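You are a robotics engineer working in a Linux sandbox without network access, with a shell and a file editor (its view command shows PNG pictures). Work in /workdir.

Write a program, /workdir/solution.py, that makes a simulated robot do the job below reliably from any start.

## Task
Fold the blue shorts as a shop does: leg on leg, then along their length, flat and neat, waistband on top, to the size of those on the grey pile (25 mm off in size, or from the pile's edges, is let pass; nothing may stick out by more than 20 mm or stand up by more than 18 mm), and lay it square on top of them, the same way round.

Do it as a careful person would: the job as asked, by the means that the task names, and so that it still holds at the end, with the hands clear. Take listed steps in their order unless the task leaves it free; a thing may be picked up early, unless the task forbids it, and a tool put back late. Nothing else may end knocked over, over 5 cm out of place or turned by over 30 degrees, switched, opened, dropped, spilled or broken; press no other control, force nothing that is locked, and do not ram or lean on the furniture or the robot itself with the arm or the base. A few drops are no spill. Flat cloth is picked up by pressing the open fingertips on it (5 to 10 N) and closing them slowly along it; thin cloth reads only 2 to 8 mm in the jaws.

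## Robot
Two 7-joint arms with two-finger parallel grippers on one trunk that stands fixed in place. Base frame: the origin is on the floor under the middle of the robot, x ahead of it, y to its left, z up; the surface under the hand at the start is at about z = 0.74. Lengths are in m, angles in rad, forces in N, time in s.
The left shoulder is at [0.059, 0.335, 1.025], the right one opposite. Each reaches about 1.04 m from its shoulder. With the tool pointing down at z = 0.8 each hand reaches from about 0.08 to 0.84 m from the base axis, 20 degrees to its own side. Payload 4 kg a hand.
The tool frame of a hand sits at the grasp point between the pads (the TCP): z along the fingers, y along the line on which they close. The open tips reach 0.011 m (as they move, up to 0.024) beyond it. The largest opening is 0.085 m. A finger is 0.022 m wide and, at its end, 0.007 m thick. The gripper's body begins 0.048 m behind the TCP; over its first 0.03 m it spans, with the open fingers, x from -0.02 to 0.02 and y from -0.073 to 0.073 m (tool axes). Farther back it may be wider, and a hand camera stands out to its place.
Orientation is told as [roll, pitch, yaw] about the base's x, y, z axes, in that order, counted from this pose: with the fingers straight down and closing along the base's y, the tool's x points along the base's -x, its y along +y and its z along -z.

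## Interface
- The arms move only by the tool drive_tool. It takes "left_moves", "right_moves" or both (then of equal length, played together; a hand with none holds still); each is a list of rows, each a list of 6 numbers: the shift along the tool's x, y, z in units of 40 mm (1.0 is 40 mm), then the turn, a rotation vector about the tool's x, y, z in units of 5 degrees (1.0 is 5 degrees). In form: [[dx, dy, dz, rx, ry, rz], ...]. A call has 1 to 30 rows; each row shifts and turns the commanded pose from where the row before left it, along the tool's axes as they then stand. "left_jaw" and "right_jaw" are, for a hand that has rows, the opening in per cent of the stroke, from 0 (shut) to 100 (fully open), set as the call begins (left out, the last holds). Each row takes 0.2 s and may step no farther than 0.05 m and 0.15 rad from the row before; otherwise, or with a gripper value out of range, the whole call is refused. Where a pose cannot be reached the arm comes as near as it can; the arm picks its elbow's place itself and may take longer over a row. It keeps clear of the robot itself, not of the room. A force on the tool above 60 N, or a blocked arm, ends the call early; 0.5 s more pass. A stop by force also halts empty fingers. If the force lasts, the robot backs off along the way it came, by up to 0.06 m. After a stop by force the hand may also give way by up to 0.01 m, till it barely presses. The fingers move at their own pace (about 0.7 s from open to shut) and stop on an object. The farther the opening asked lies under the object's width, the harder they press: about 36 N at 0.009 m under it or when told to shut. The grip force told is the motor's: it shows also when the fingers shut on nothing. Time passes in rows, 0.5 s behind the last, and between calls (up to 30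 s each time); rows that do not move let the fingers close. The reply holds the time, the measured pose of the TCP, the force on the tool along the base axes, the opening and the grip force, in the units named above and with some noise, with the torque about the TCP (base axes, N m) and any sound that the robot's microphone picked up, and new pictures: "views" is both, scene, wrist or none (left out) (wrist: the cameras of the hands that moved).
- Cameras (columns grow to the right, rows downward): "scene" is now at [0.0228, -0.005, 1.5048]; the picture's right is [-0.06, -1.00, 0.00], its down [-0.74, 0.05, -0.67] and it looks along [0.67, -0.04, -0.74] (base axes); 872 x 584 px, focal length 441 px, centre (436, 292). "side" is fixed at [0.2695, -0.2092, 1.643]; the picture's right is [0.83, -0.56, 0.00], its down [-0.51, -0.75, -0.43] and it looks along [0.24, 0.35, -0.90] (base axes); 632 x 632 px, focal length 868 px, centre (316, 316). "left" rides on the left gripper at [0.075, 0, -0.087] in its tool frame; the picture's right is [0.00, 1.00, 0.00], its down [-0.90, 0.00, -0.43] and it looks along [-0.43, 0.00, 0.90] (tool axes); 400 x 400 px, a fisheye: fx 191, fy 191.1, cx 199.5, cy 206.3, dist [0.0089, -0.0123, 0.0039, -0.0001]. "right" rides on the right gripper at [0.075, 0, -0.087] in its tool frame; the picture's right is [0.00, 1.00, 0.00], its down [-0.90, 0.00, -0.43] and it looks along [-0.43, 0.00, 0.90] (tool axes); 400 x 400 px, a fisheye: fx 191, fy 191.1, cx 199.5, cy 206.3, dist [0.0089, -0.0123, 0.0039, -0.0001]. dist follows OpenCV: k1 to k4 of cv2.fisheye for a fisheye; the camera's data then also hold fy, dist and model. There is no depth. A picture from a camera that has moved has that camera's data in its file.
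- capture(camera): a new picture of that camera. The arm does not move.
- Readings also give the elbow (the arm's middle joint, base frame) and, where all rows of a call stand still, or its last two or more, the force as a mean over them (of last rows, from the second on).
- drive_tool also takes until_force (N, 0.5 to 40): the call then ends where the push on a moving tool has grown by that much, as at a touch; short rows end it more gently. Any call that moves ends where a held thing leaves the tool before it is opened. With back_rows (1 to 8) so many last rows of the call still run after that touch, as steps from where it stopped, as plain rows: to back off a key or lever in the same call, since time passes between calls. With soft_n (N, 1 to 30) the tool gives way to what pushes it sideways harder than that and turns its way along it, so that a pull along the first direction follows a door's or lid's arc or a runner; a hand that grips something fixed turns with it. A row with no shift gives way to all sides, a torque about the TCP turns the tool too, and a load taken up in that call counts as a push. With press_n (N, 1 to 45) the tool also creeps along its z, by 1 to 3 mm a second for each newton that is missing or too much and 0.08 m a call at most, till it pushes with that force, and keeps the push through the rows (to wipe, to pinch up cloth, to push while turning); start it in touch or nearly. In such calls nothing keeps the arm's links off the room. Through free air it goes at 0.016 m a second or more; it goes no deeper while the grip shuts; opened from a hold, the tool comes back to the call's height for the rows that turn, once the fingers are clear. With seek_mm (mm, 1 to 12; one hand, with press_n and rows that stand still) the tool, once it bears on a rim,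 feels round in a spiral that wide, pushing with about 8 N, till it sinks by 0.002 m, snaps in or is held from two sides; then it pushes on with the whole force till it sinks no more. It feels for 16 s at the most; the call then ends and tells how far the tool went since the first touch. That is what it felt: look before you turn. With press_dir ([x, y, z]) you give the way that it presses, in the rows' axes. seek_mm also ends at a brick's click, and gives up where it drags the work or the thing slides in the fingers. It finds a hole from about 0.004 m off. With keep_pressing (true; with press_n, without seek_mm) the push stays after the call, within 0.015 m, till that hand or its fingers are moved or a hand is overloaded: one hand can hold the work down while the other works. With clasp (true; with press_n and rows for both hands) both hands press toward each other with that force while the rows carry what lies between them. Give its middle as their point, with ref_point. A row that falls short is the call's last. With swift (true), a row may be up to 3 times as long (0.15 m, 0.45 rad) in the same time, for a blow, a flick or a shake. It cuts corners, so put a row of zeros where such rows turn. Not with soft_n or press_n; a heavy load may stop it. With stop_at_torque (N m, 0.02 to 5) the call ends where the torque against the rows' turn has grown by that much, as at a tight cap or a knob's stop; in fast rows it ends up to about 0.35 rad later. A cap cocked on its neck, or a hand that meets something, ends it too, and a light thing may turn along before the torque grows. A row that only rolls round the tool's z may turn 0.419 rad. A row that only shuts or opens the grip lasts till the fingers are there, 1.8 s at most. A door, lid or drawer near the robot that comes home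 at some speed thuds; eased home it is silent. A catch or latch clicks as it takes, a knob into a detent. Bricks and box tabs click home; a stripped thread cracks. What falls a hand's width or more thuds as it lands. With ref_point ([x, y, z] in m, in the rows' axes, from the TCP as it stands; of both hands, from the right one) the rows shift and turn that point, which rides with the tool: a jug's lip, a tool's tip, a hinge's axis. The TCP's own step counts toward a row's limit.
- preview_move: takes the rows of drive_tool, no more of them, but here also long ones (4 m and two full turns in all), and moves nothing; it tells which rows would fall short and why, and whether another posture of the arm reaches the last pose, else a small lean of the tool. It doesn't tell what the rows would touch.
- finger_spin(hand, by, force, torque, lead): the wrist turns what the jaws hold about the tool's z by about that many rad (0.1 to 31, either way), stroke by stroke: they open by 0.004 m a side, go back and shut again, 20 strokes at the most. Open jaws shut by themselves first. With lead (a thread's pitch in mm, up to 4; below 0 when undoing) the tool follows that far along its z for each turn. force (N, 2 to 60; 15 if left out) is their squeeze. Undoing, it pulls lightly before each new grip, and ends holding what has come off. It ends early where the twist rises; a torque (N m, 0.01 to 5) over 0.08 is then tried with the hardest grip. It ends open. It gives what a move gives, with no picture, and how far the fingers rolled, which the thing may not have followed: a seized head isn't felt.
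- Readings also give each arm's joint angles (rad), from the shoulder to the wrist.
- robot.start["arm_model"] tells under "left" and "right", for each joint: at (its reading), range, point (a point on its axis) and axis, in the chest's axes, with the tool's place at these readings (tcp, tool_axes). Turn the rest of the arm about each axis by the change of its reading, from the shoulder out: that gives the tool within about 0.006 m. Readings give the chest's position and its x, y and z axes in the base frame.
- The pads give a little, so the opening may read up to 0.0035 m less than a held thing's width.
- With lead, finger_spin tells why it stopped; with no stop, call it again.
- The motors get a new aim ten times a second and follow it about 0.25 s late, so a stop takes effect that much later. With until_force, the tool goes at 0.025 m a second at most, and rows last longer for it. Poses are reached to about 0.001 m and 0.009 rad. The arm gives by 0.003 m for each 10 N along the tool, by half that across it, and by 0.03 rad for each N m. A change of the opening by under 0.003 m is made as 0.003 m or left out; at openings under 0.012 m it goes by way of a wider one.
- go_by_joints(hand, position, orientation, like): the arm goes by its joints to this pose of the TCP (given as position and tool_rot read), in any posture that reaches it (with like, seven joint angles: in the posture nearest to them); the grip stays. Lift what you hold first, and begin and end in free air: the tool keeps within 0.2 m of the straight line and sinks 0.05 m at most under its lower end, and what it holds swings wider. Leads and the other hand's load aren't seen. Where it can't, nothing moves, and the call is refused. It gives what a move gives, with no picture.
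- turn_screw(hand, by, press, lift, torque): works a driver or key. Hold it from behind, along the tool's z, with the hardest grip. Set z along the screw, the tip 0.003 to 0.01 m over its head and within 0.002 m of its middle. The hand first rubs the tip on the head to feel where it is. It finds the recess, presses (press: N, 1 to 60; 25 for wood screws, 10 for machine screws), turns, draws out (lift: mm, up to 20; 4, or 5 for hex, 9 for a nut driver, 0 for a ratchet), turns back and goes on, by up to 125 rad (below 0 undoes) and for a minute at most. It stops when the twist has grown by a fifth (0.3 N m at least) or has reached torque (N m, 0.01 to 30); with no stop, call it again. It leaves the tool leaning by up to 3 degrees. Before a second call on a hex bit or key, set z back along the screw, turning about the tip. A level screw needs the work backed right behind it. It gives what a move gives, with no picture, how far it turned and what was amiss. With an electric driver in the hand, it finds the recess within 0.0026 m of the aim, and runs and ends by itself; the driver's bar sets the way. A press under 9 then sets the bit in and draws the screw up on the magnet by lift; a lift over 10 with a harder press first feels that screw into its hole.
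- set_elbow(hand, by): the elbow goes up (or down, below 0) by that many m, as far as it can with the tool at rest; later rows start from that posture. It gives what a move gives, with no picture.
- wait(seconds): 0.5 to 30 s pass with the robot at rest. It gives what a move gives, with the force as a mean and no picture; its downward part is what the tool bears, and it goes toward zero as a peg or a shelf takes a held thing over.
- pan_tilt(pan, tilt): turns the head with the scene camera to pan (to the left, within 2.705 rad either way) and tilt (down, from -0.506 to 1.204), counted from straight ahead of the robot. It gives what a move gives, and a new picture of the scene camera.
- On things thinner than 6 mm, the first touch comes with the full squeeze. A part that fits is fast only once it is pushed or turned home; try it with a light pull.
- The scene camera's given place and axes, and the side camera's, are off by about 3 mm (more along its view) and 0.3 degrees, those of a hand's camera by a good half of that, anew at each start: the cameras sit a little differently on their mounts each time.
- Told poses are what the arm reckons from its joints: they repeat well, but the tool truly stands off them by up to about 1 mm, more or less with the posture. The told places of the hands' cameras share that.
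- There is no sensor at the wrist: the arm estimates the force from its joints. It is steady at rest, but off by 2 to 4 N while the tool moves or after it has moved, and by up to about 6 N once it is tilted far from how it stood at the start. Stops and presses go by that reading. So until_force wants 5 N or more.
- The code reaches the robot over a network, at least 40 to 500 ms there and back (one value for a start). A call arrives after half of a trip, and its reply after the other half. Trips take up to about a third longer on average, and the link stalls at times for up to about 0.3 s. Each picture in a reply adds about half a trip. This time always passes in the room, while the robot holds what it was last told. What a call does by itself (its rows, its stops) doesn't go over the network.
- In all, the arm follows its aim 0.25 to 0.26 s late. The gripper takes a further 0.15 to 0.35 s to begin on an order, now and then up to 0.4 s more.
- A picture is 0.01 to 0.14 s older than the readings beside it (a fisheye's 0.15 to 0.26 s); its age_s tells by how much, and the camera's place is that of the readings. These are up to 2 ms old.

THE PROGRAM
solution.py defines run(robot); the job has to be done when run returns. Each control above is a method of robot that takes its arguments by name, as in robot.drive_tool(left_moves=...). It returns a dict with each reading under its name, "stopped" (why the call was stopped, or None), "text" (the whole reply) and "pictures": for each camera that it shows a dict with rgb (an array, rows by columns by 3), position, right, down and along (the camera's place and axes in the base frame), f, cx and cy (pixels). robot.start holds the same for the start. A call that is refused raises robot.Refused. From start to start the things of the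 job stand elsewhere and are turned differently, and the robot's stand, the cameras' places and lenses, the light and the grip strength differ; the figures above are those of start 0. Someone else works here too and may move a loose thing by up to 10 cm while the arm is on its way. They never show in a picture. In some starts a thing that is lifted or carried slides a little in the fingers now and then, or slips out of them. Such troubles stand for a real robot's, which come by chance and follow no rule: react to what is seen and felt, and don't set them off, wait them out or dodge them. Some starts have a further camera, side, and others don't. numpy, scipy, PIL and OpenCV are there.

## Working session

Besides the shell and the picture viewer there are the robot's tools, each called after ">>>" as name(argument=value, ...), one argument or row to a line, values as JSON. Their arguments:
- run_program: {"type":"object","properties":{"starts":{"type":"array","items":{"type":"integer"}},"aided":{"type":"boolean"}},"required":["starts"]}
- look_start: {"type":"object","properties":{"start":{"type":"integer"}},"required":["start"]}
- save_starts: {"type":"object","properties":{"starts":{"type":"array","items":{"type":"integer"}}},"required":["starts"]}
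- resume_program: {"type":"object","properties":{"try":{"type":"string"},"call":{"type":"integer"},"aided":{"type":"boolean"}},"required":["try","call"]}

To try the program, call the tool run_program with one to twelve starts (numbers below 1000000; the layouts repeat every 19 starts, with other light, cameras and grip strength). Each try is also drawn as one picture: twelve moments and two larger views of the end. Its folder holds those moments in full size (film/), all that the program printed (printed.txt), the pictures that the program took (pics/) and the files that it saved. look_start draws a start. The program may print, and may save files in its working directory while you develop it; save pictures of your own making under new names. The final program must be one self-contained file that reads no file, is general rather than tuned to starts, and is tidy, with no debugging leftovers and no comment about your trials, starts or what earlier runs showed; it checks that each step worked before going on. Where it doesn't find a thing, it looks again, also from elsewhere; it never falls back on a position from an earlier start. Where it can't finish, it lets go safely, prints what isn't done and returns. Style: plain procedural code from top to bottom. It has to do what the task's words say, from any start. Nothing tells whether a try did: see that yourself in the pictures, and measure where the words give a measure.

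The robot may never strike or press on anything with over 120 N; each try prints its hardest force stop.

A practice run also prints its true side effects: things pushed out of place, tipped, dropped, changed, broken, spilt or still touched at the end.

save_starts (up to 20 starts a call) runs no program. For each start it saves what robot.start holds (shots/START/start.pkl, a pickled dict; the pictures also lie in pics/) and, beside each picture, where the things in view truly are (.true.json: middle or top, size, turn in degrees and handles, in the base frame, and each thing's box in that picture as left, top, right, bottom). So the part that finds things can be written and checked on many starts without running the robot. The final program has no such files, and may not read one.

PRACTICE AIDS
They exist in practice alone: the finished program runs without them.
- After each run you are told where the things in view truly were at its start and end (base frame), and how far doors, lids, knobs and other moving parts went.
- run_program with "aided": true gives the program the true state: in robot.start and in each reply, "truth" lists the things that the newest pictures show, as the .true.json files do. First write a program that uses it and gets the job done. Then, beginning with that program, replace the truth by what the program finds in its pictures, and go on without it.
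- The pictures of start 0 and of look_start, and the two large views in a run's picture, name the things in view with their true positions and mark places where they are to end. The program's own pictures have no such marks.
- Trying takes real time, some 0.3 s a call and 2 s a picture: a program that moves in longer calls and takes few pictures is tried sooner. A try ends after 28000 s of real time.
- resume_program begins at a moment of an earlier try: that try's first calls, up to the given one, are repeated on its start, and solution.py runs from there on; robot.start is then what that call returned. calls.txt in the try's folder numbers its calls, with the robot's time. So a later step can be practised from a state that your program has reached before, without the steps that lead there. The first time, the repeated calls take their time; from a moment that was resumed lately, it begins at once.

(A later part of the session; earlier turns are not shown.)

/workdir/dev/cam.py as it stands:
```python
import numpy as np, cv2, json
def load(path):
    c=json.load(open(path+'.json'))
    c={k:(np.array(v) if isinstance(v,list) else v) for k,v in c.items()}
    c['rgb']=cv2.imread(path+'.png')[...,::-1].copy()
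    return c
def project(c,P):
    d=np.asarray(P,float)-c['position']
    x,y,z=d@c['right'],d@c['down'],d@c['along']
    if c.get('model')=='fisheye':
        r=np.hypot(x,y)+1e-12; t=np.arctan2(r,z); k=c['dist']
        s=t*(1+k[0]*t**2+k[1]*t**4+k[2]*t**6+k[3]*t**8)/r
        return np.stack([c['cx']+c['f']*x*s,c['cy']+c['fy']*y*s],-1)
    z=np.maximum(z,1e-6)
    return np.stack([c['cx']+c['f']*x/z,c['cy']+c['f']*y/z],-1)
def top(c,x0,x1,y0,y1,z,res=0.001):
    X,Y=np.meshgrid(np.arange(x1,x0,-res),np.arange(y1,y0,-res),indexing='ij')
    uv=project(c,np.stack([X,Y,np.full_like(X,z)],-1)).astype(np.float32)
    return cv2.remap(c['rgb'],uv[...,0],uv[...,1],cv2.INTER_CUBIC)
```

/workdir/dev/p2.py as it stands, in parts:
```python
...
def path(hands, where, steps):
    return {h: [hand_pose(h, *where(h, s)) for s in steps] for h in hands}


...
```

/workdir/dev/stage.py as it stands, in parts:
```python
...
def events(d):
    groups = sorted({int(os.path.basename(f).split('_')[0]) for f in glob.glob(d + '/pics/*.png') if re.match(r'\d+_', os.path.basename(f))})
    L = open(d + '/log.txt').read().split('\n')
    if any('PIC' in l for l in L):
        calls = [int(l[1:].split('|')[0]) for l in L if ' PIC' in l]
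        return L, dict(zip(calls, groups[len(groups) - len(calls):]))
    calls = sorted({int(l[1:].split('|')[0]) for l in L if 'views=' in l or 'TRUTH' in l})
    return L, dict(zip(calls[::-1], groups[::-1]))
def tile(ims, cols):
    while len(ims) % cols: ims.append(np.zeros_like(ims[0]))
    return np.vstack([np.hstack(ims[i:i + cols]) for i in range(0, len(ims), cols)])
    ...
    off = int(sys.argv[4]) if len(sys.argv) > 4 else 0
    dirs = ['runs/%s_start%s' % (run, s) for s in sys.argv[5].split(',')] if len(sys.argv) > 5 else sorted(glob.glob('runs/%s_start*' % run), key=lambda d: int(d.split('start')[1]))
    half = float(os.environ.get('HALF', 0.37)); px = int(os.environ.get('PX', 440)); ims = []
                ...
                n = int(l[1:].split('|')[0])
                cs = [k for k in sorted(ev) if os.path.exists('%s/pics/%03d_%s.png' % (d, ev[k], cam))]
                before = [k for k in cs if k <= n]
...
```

View /workdir/dev/v.png

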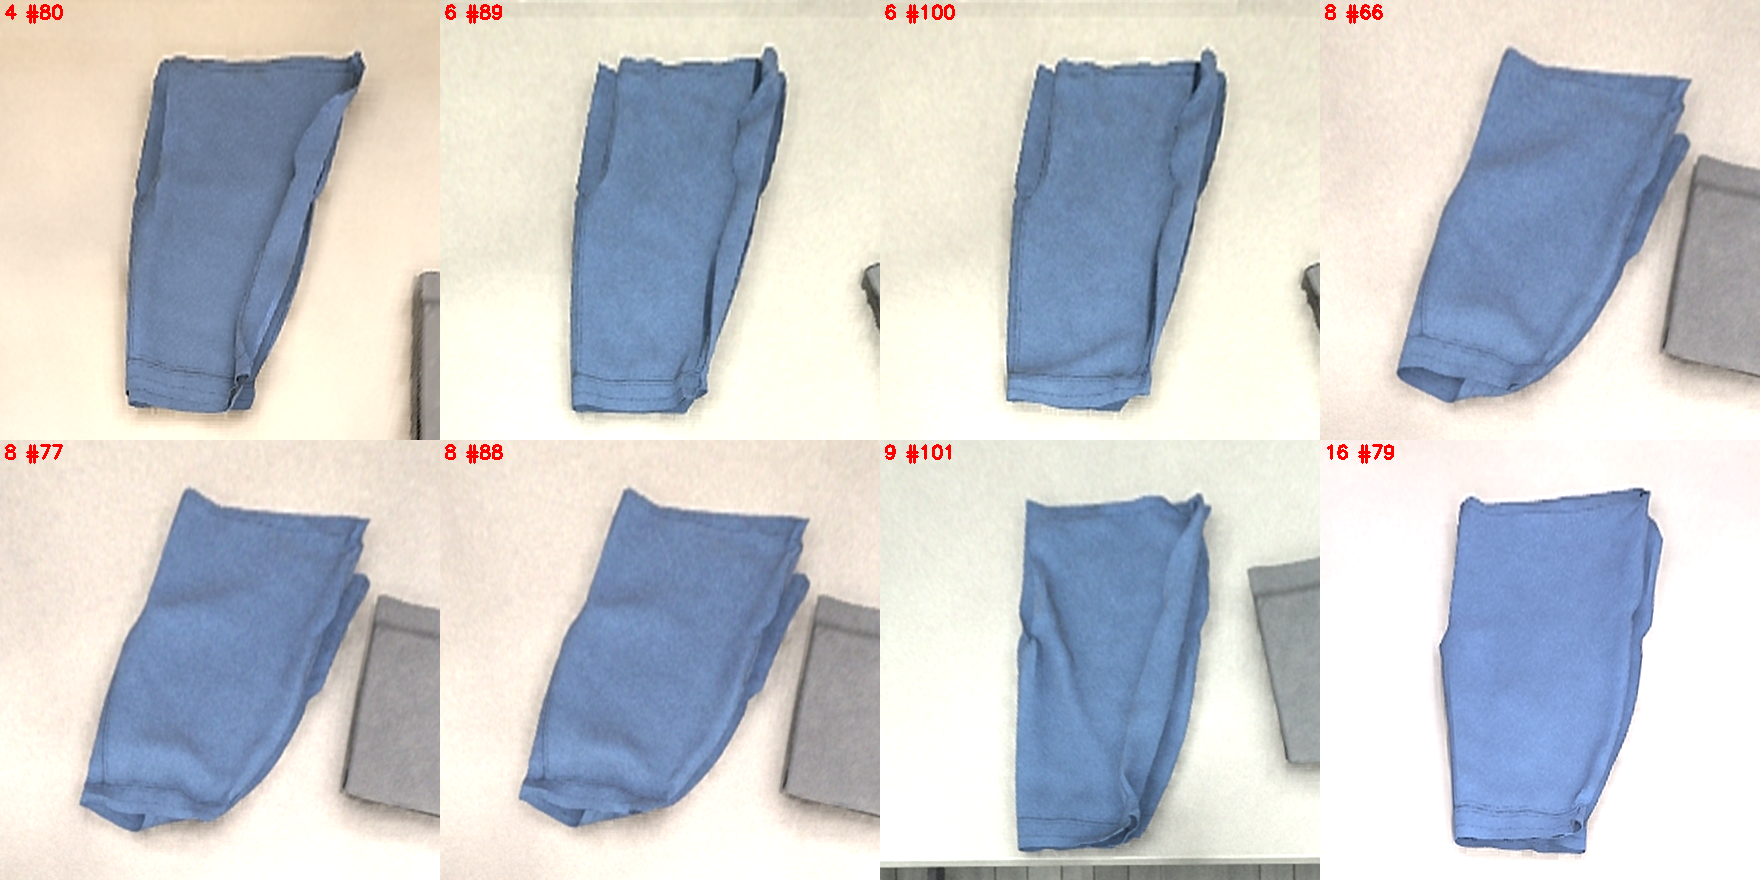

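View /workdir/dev/v2.png

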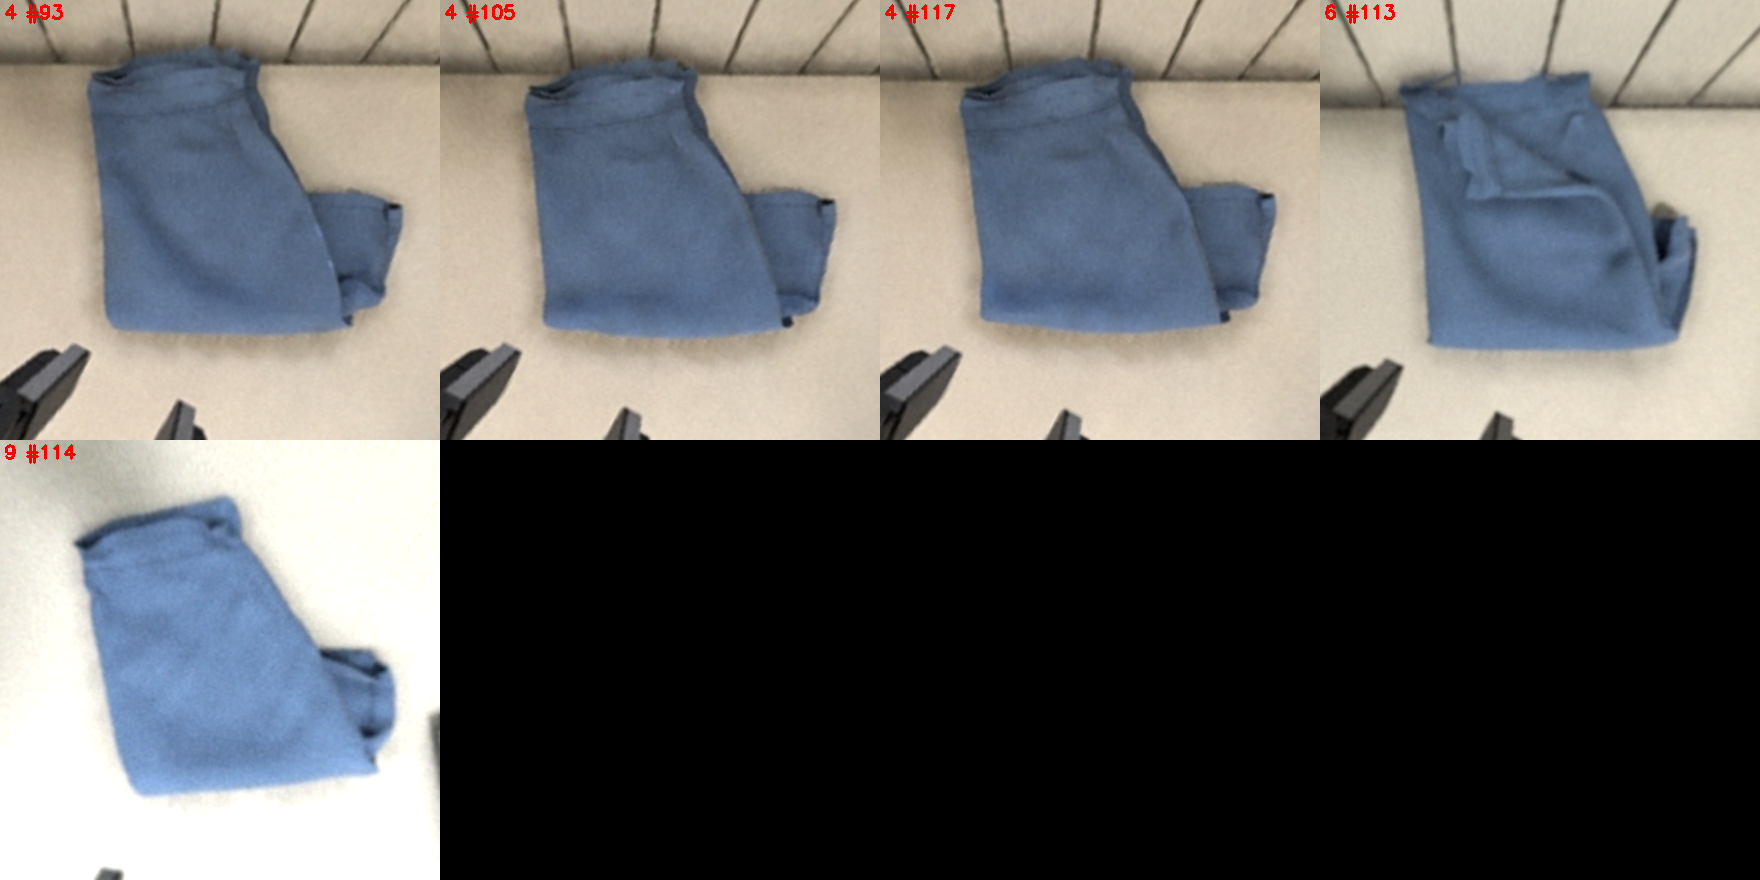

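View /workdir/dev/v3.png

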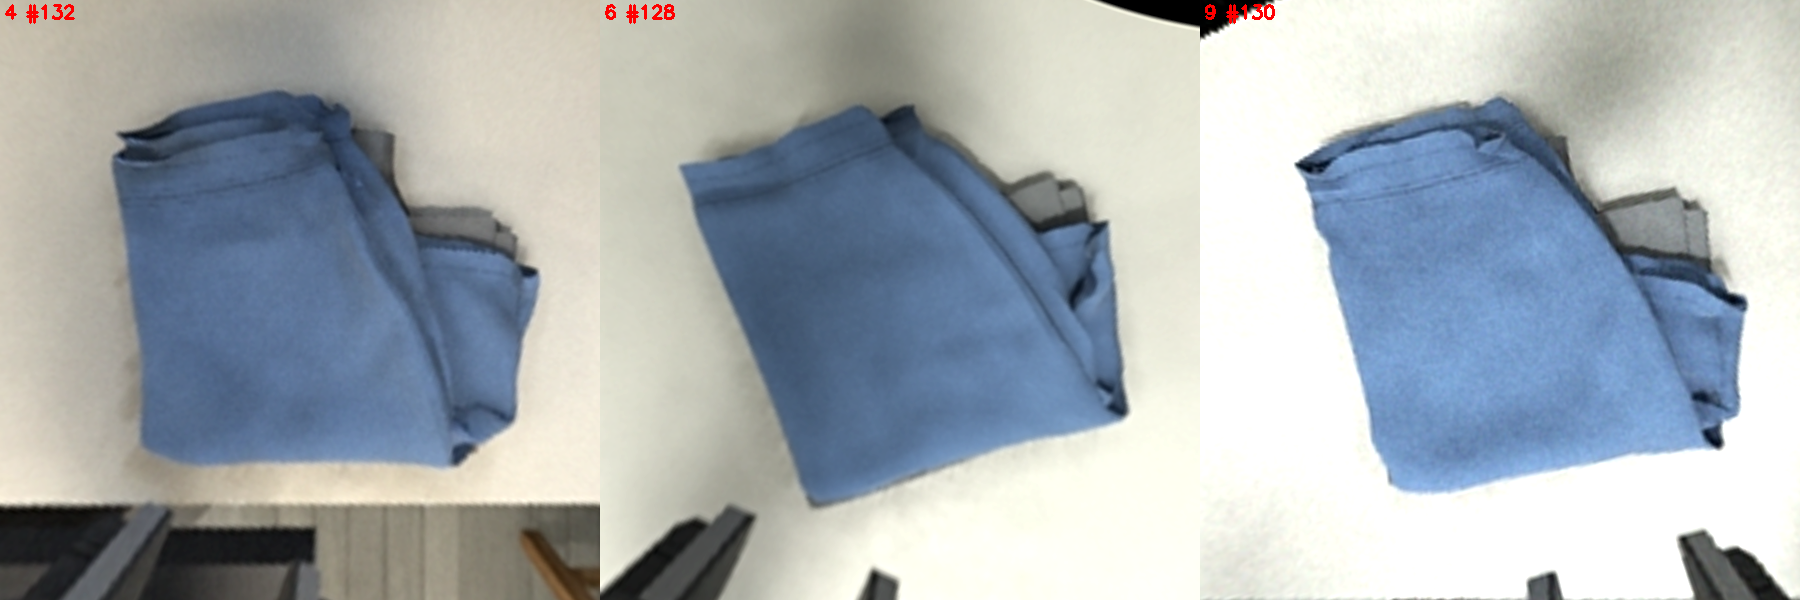

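View /workdir/runs/018_start3/film.png

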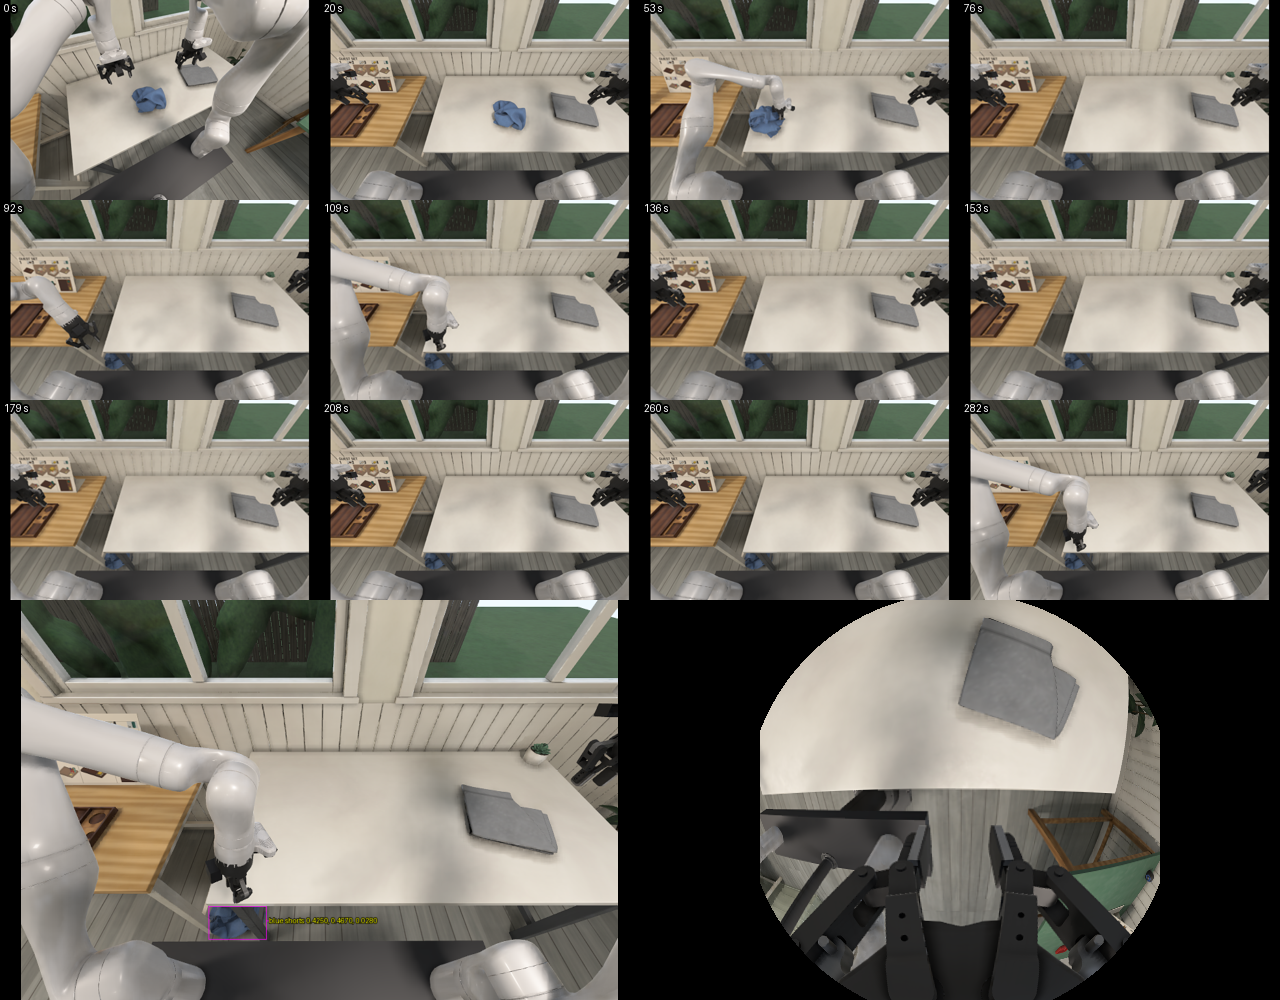

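```bash
cd /workdir; sed -n 1,200p runs/018_start3/log.txt | awk -F'|' '{n=substr($1,2)+0; if (n>=5 && n<=30) print}' | grep -v PIC | cut -c1-230; PX=400 COLS=4 python3 dev/seq.py 018_start3 left,scene 5 30
```

```text
[5| 19.8|  25]    TRUTH 0.829 0.2 [[0.457, -0.162, 0.748], [0.444, -0.278, 0.741], [0.602, -0.248, 0.742], [0.502, -0.13, 0.745]] [0.608, -0.142, 0.742] [[0.465, -0.105, 0.741], [0.404, -0.292, 0.741], [0.567, -0.346, 0.752], [0.6
[5| 19.8|  26] STATE 0 0 0.051 [0.408, -0.277, -0.328] 0.403
[6| 25.7|  31]    TRUTH 0.829 0.2 [[0.457, -0.162, 0.748], [0.444, -0.278, 0.741], [0.602, -0.248, 0.742], [0.502, -0.13, 0.745]] [0.608, -0.142, 0.742] [[0.465, -0.105, 0.741], [0.404, -0.292, 0.741], [0.567, -0.346, 0.752], [0.6
[6| 25.7|  31]   drive 11 views=wrist left_ja=53 swift=True  ('l', [0.436, -0.281, 0.854, 0.423, 0.122, 0.28], [2.4, -0.3, 0.1], 0.0452, [1.1, -0.6, -1.7])
[6| 25.7|  31] pinch ('left', [0.412, -0.288], [0.41, -0.278])
[7| 27.4|  38]   drive 3   ('l', [0.438, -0.27, 0.769, 0.231, 0.066, 0.28], [2.1, -0.2, 3.9], 0.0455, [0.9, -0.7, -1.7])
[8| 28.7|  47]   drive 2 press_n=7  ('l', [0.437, -0.27, 0.768, 0.23, 0.066, 0.281], [1.7, -0.2, 4.8], 0.0455, [0.9, -0.7, -1.7])
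[9| 31.4|  76]   drive 1 press_n=7 left_ja=0  ('l', [0.438, -0.272, 0.771, 0.237, 0.062, 0.282], [1.2, -2.2, 7.7], 0.0072, [0.9, -0.7, -1.7])
[10| 35.7| 132]   drive 17 swift=True  ('l', [0.467, -0.281, 1.467, 0.696, -1.05, 0.067], [1.4, -3.3, -0.9], 0.0061, [0.6, -1.0, -1.3])
[11| 40.5| 203]   drive 20   ('l', [0.48, 0.4, 0.964, 0.0, 0.0, -0.147], [0.4, -1.3, -0.2], 0.0049, [-0.9, -1.2, -0.3])
[12| 40.5| 209]    TRUTH 0.959 0.22 [[0.371, 0.171, 0.741], [0.404, 0.312, 0.806], [0.521, 0.117, 0.76], [0.457, 0.15, 0.744]] [0.537, 0.236, 0.742] [[0.434, 0.409, 0.943], [0.35, 0.189, 0.742], [0.498, 0.102, 0.751], [0.603, 0.27
[12| 40.5| 209] tip [0.5, 0.117] 0.283
[13| 42.7| 242]   drive 3 swift=True  ('l', [0.48, 0.23, 0.824, 0.0, 0.0, -0.147], [2.0, -1.4, 0.9], 0.0049, [-0.4, -1.0, -0.9])
[14| 44.3| 267]   drive 1 left_ja=47  ('l', [0.48, 0.23, 0.824, 0.0, 0.0, -0.147], [1.6, -1.8, 0.1], 0.0397, [-0.4, -1.0, -0.9])
[15| 45.5| 281]   drive 2   ('l', [0.48, 0.23, 0.914, 0.0, 0.0, -0.147], [2.0, 0.2, 0.3], 0.0397, [-0.4, -1.1, -0.7])
[16| 47.8| 285]    TRUTH 0.819 0.21 [[0.371, 0.171, 0.741], [0.403, 0.307, 0.779], [0.522, 0.116, 0.761], [0.457, 0.15, 0.744]] [0.537, 0.235, 0.742] [[0.455, 0.358, 0.756], [0.35, 0.189, 0.742], [0.499, 0.101, 0.75], [0.605, 0.27
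[16| 47.8| 285]   drive 7 views=wrist left_ja=53 swift=True  ('l', [0.499, 0.135, 0.852, 0.0, -0.0, -1.531], [1.2, -1.1, -0.8], 0.0447, [-0.2, -1.3, 0.3])
[16| 47.8| 286] pinch ('left', [0.5, 0.117], [0.499, 0.106])
[17| 49.5| 298]   drive 3   ('l', [0.498, 0.124, 0.767, 0.0, -0.0, -1.531], [2.5, -0.2, 8.8], 0.0452, [-0.2, -1.2, 0.2])
[18| 50.8| 320]   drive 2 press_n=7  ('l', [0.499, 0.126, 0.766, -0.003, 0.012, -1.533], [2.0, -0.3, 7.6], 0.0452, [-0.2, -1.2, 0.2])
[19| 53.2| 357]   drive 1 press_n=7 left_ja=0  ('l', [0.499, 0.125, 0.769, -0.005, 0.009, -1.533], [1.9, -0.9, 7.5], 0.0075, [-0.2, -1.2, 0.2])
[20| 58.0| 425]   drive 19 swift=True  ('l', [0.467, -0.281, 1.467, 0.696, -1.05, -0.84], [1.1, -2.5, -1.4], 0.0072, [0.6, -1.2, -0.5])
[21| 63.1| 512]   drive 21   ('l', [0.48, 0.4, 0.964, 0.0, 0.0, -0.147], [1.5, -1.7, -2.4], 0.0067, [-0.9, -1.3, -0.3])
[22| 63.1| 519]    TRUTH 0.955 0.22 [[0.513, 0.152, 0.741], [0.441, 0.177, 0.741], [0.493, 0.402, 0.933], [0.46, 0.395, 0.906]] [0.513, 0.385, 0.808] [[0.502, 0.435, 0.861], [0.397, 0.4, 0.816], [0.321, 0.115, 0.749], [0.54, 0.146
[22| 63.1| 519] tip [0.379, 0.12] 0.298
[23| 65.1| 555]   drive 3 swift=True  ('l', [0.48, 0.23, 0.824, 0.0, 0.0, -0.147], [2.3, 0.3, -0.3], 0.0067, [-0.4, -1.0, -0.9])
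[24| 66.7| 590]   drive 1 left_ja=47  ('l', [0.48, 0.23, 0.824, 0.0, 0.0, -0.147], [2.1, -0.8, -0.6], 0.0397, [-0.4, -1.0, -0.9])
[25| 68.0| 617]   drive 2   ('l', [0.48, 0.23, 0.914, 0.0, 0.0, -0.147], [2.4, -2.2, -0.4], 0.0397, [-0.5, -1.2, -0.8])
[26| 70.2| 693]    TRUTH 0.139 0.23 [[0.524, 0.627, 0.012], [0.424, 0.485, 0.079], [0.363, 0.394, 0.093], [0.376, 0.373, 0.003]] [0.451, 0.322, 0.009] [[0.33, 0.578, 0.075], [0.36, 0.344, 0.021], [0.485, 0.326, 0.025], [0.524, 0.6
[26| 70.2| 693]   drive 7 views=wrist left_ja=53 swift=True  ('l', [0.379, 0.138, 0.852, 0.0, -0.0, -1.536], [1.1, -1.4, 0.3], 0.0447, [-0.3, -1.4, -0.0])
[26| 70.2| 693] LOST the shorts are not in view
[27| 72.1| 714]   drive 1 left_ja=47 right_j=47  ('l', [0.379, 0.138, 0.852, 0.0, -0.0, -1.536], [1.1, -1.5, 0.3], 0.0397, [-0.3, -1.4, -0.0]) ('r', [0.38, -0.57, 1.08, -0.004, -0.001, -0.003], [1.2, 1.2, 0.9], 0.0403, [-1.4, -1.2
[28| 73.3| 716]   drive 2   ('l', [0.379, 0.138, 0.942, 0.0, -0.0, -1.536], [1.8, -2.0, -0.9], 0.0397, [-0.3, -1.5, 0.1]) ('r', [0.38, -0.57, 1.17, -0.004, -0.001, -0.003], [1.6, -0.3, -0.1], 0.0403, [-1.4, -1.2, 0.3])
[29| 76.4| 720]   drive 7 swift=True  ('l', [0.38, 0.57, 1.08, 0.0, 0.0, 0.0], [2.2, -1.3, 0.5], 0.0397, [-1.5, -1.7, -0.1]) ('r', [0.38, -0.57, 1.08, 0.0, 0.0, 0.0], [-0.1, 0.0, -0.5], 0.0403, [-1.5, -1.2, 0.2])
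[30| 76.4| 723]    TRUTH 0.119 0.23 [[0.525, 0.628, 0.01], [0.428, 0.465, 0.056], [0.359, 0.396, 0.084], [0.376, 0.373, 0.003]] [0.451, 0.321, 0.006] [[0.33, 0.578, 0.075], [0.359, 0.344, 0.017], [0.484, 0.324, 0.024], [0.525, 0.6
[30| 76.4| 723] STATE 0 0 0.007 [0.178, 0.134, 0.029] 0.189
```

View /workdir/dev/v.png

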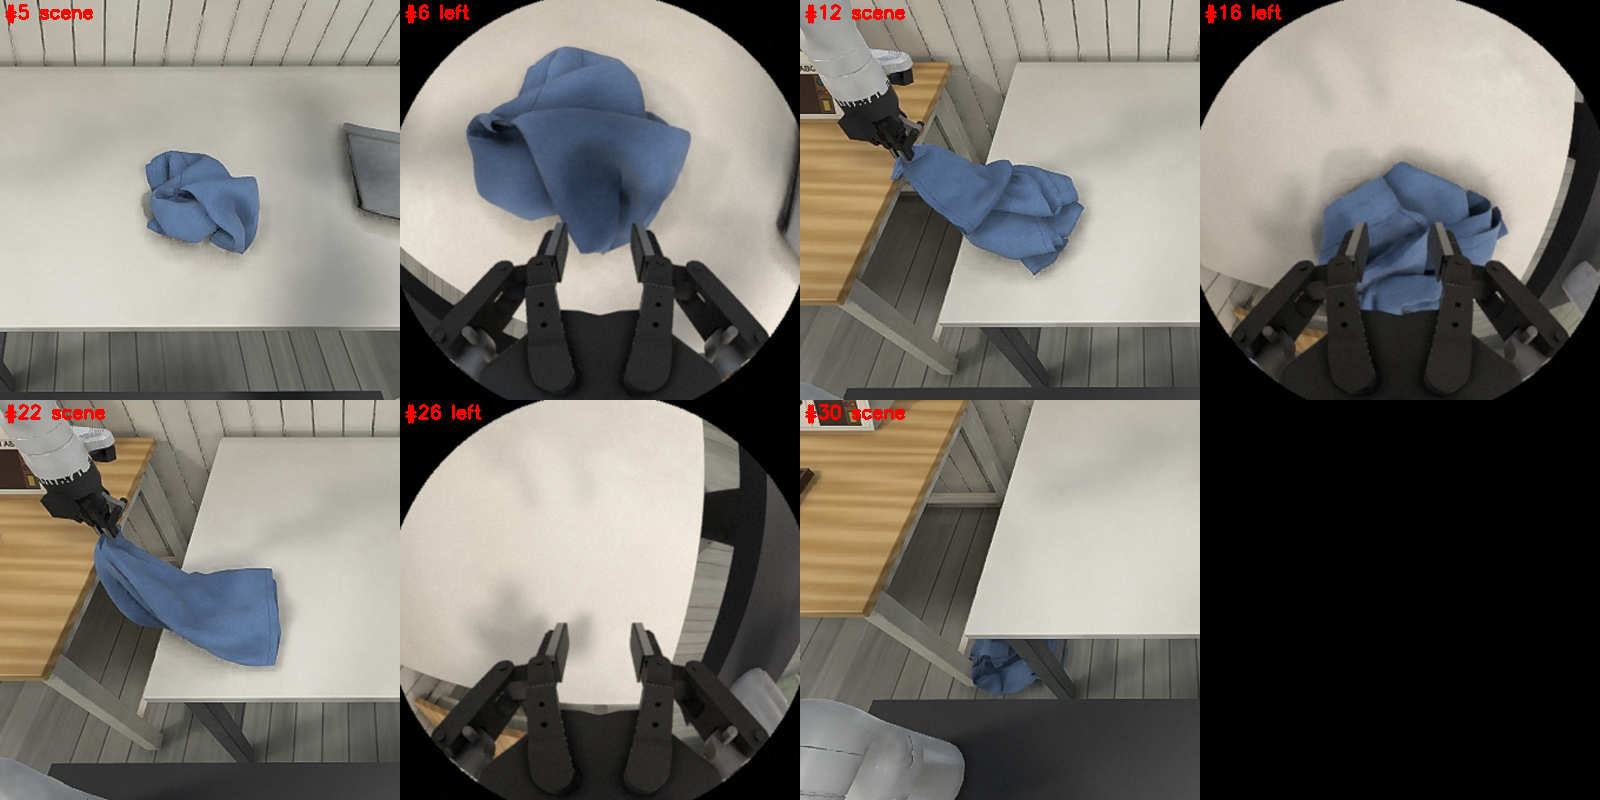

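```bash
cd /workdir; cat > dev/marks.py <<'E'
"""marks.py RUN TAG starts: scene pictures with the true corners marked (H hem, W waist, N neck)"""
import sys, glob, re, os, ast, numpy as np, cv2
sys.path.insert(0, '/workdir/dev')
from stage import *
run, tag = sys.argv[1:3]; cam = os.environ.get('CAM', 'scene')
dirs = ['runs/%s_start%s' % (run, s) for s in sys.argv[3].split(',')] if len(sys.argv) > 3 else sorted(glob.glob('runs/%s_start*' % run), key=lambda d: int(d.split('start')[1]))
half = float(os.environ.get('HALF', 0.39)); px = int(os.environ.get('PX', 440)); ims = []
for d in dirs:
    L, ev = events(d); T = None
    for l in L:
        if 'TRUTH' in l: T = ast.literal_eval('[' + re.sub(r'\] \[', '], [', l[l.index('[[', 10):]) + ']'); tz = l.split('TRUTH')[1].split()[:2]
        if re.search(tag, l):
            n = int(l[1:].split('|')[0]); k = max(k for k in ev if k <= n and os.path.exists('%s/pics/%03d_%s.png' % (d, ev[k], cam)))
            c = load('%s/pics/%03d_%s' % (d, ev[k], cam)); C = np.array(T[2])[:, :2]; x, y = (C.min(0) + C.max(0)) / 2; z = float(os.environ.get('Z', 0.748))
            im = cv2.resize(top(c, x - half, x + half, y - half, y + half, z, 2 * half / px), (px, px))
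            m = (im[..., 2].astype(int) - im[..., 0] > 15); g = 150. / np.median(im[..., 2][m]) if m.any() else 1
            im = np.ascontiguousarray(np.clip(im * g, 0, 255).astype(np.uint8))
            for p, name in zip(T[0] + [T[1]], ['H1', 'H2', 'W2', 'W1', 'N']):
                u = (int((y + half - p[1]) / half / 2 * px), int((x + half - p[0]) / half / 2 * px))
                cv2.circle(im, u, 3, (255, 0, 0), -1); cv2.putText(im, name, (u[0] + 4, u[1] - 4), 0, 0.5, (200, 0, 0), 1)
            cv2.putText(im, '%s #%d z%s' % (d.split('start')[1], k, tz[0]), (4, 18), 0, 0.6, (255, 0, 0), 2); ims.append(im)
cv2.imwrite(os.environ.get('OUT', 'dev/v.png'), tile(ims, int(os.environ.get('COLS', 4)))[..., ::-1])
E
PX=480 COLS=4 python3 dev/marks.py 018 "STATE [12] 0|STATE 0 0 0.[01][789]|STATE 0 0 0.11" 7,11,18
```

```text
(no output)
```

View /workdir/dev/v.png

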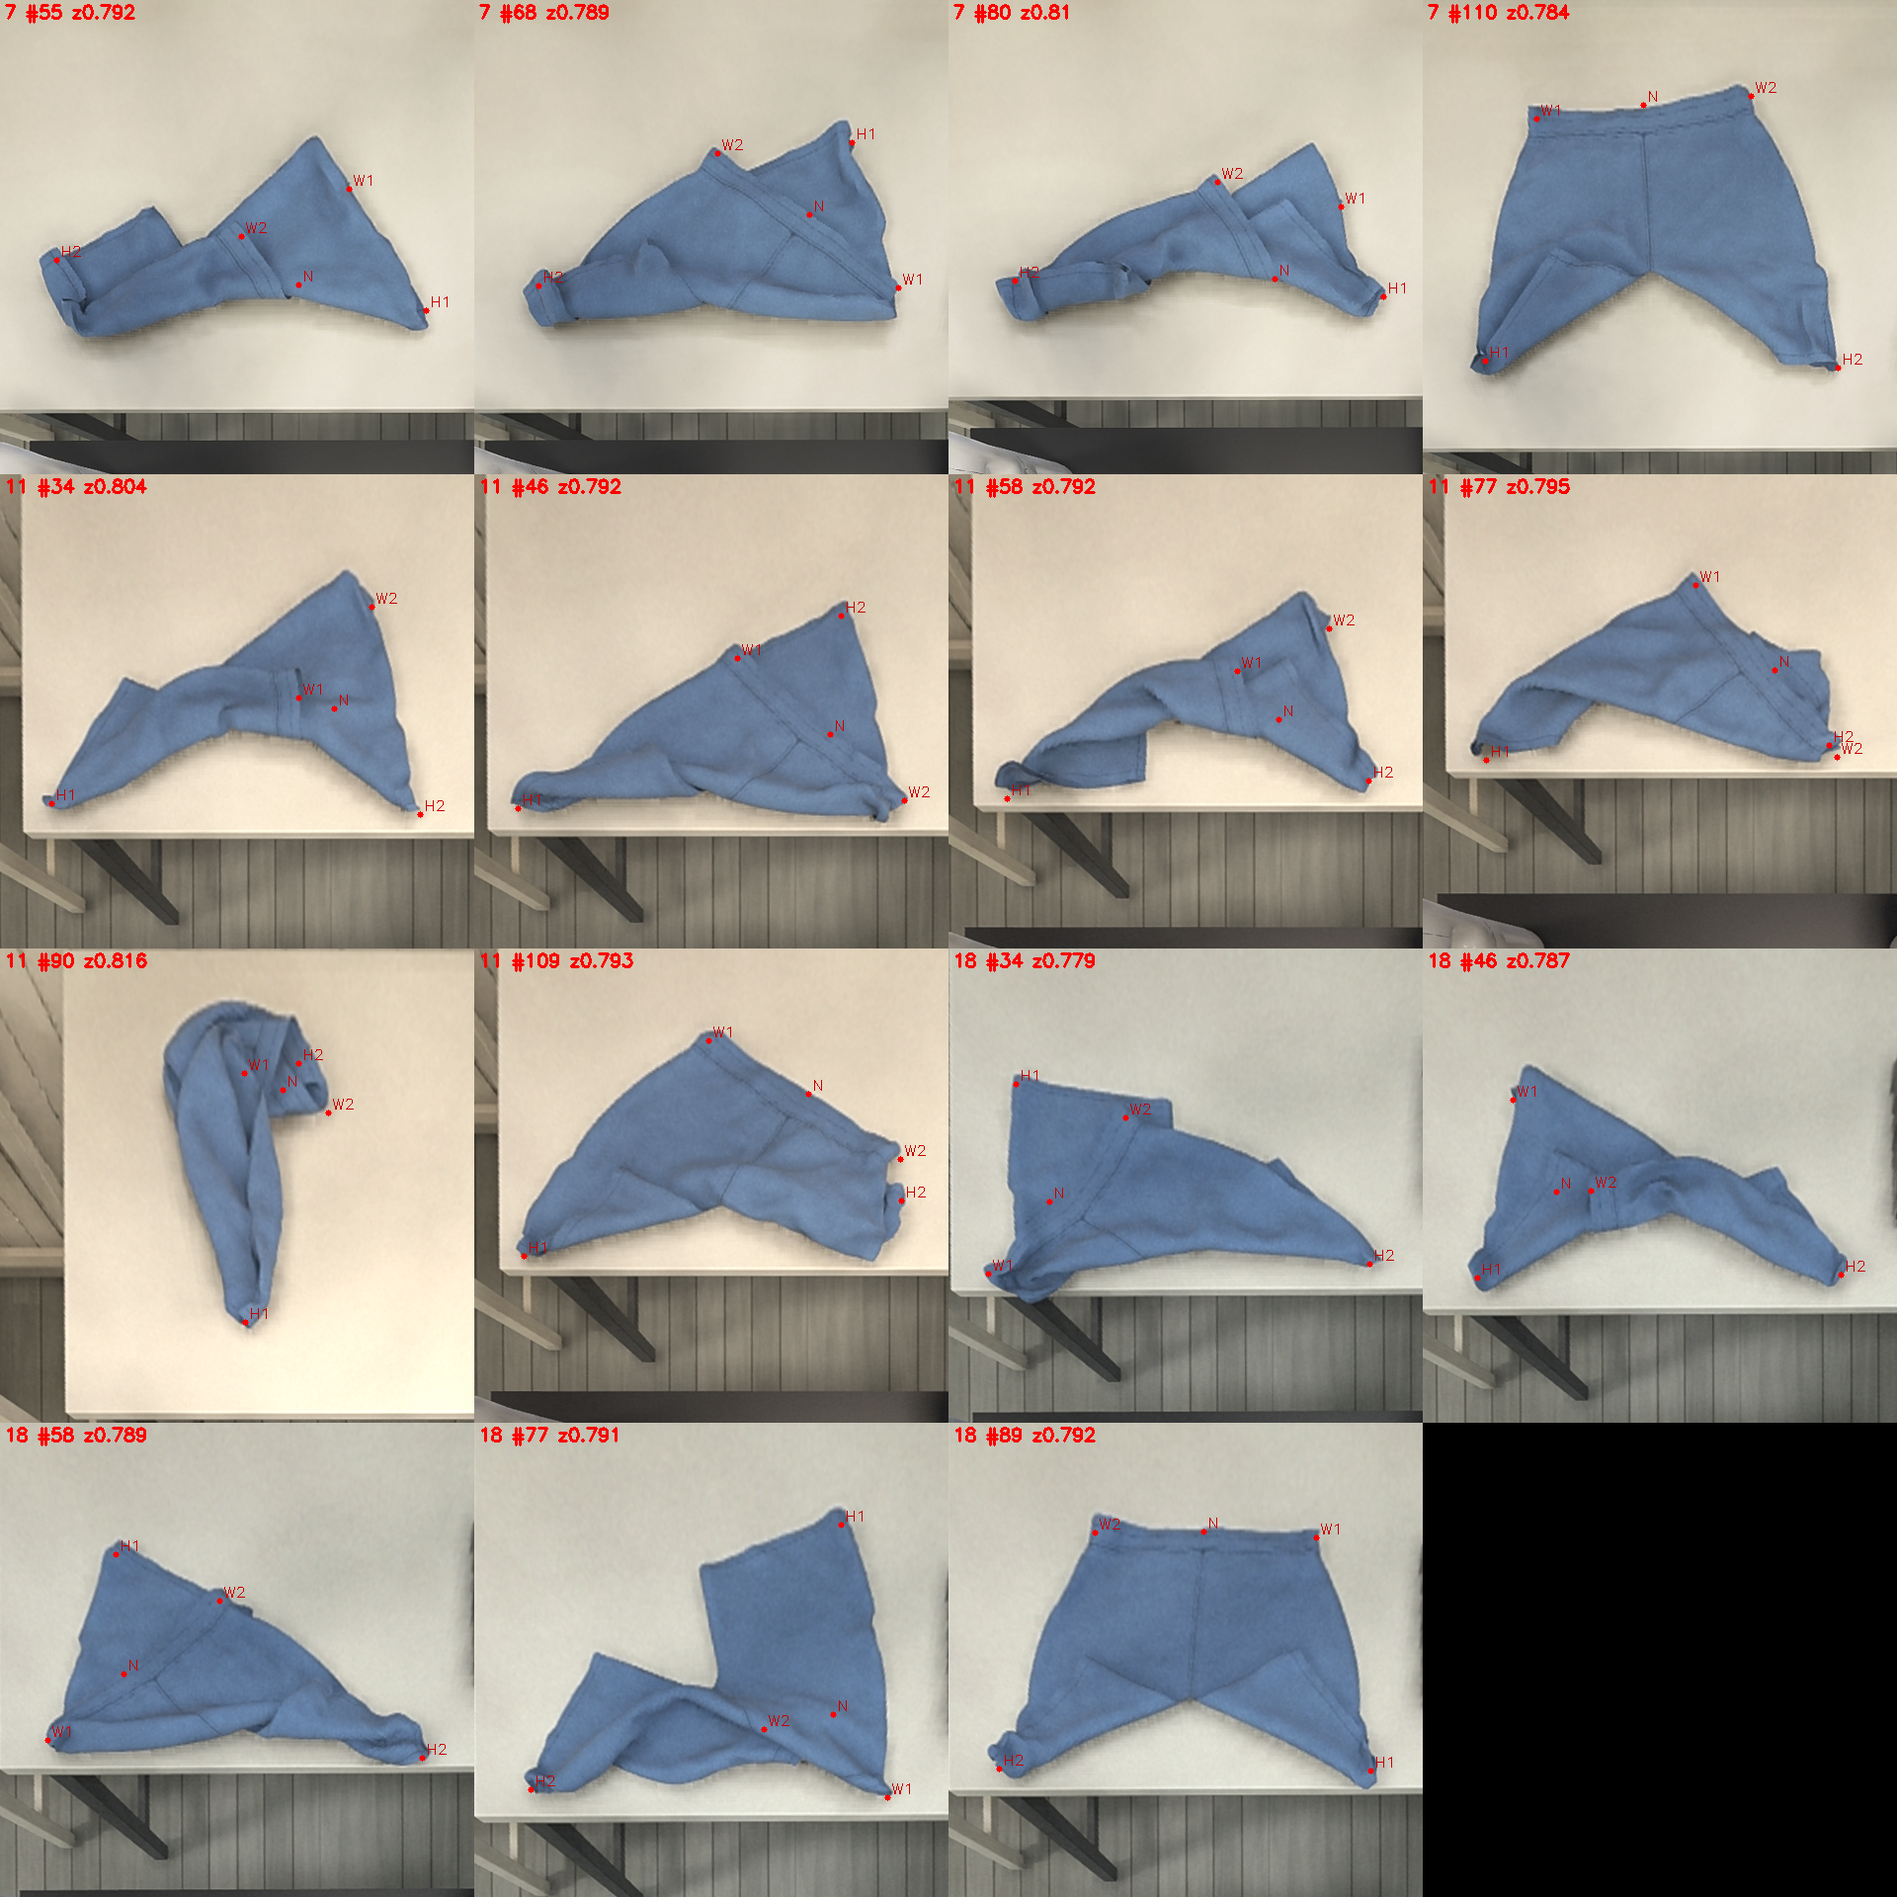

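```bash
cd /workdir; PX=480 COLS=4 HALF=0.36 python3 dev/marks.py 018 "STATE 2 0 0.1[5-7]|STATE 0 1" 0,8,13,10,9
```

```text
(no output)
```

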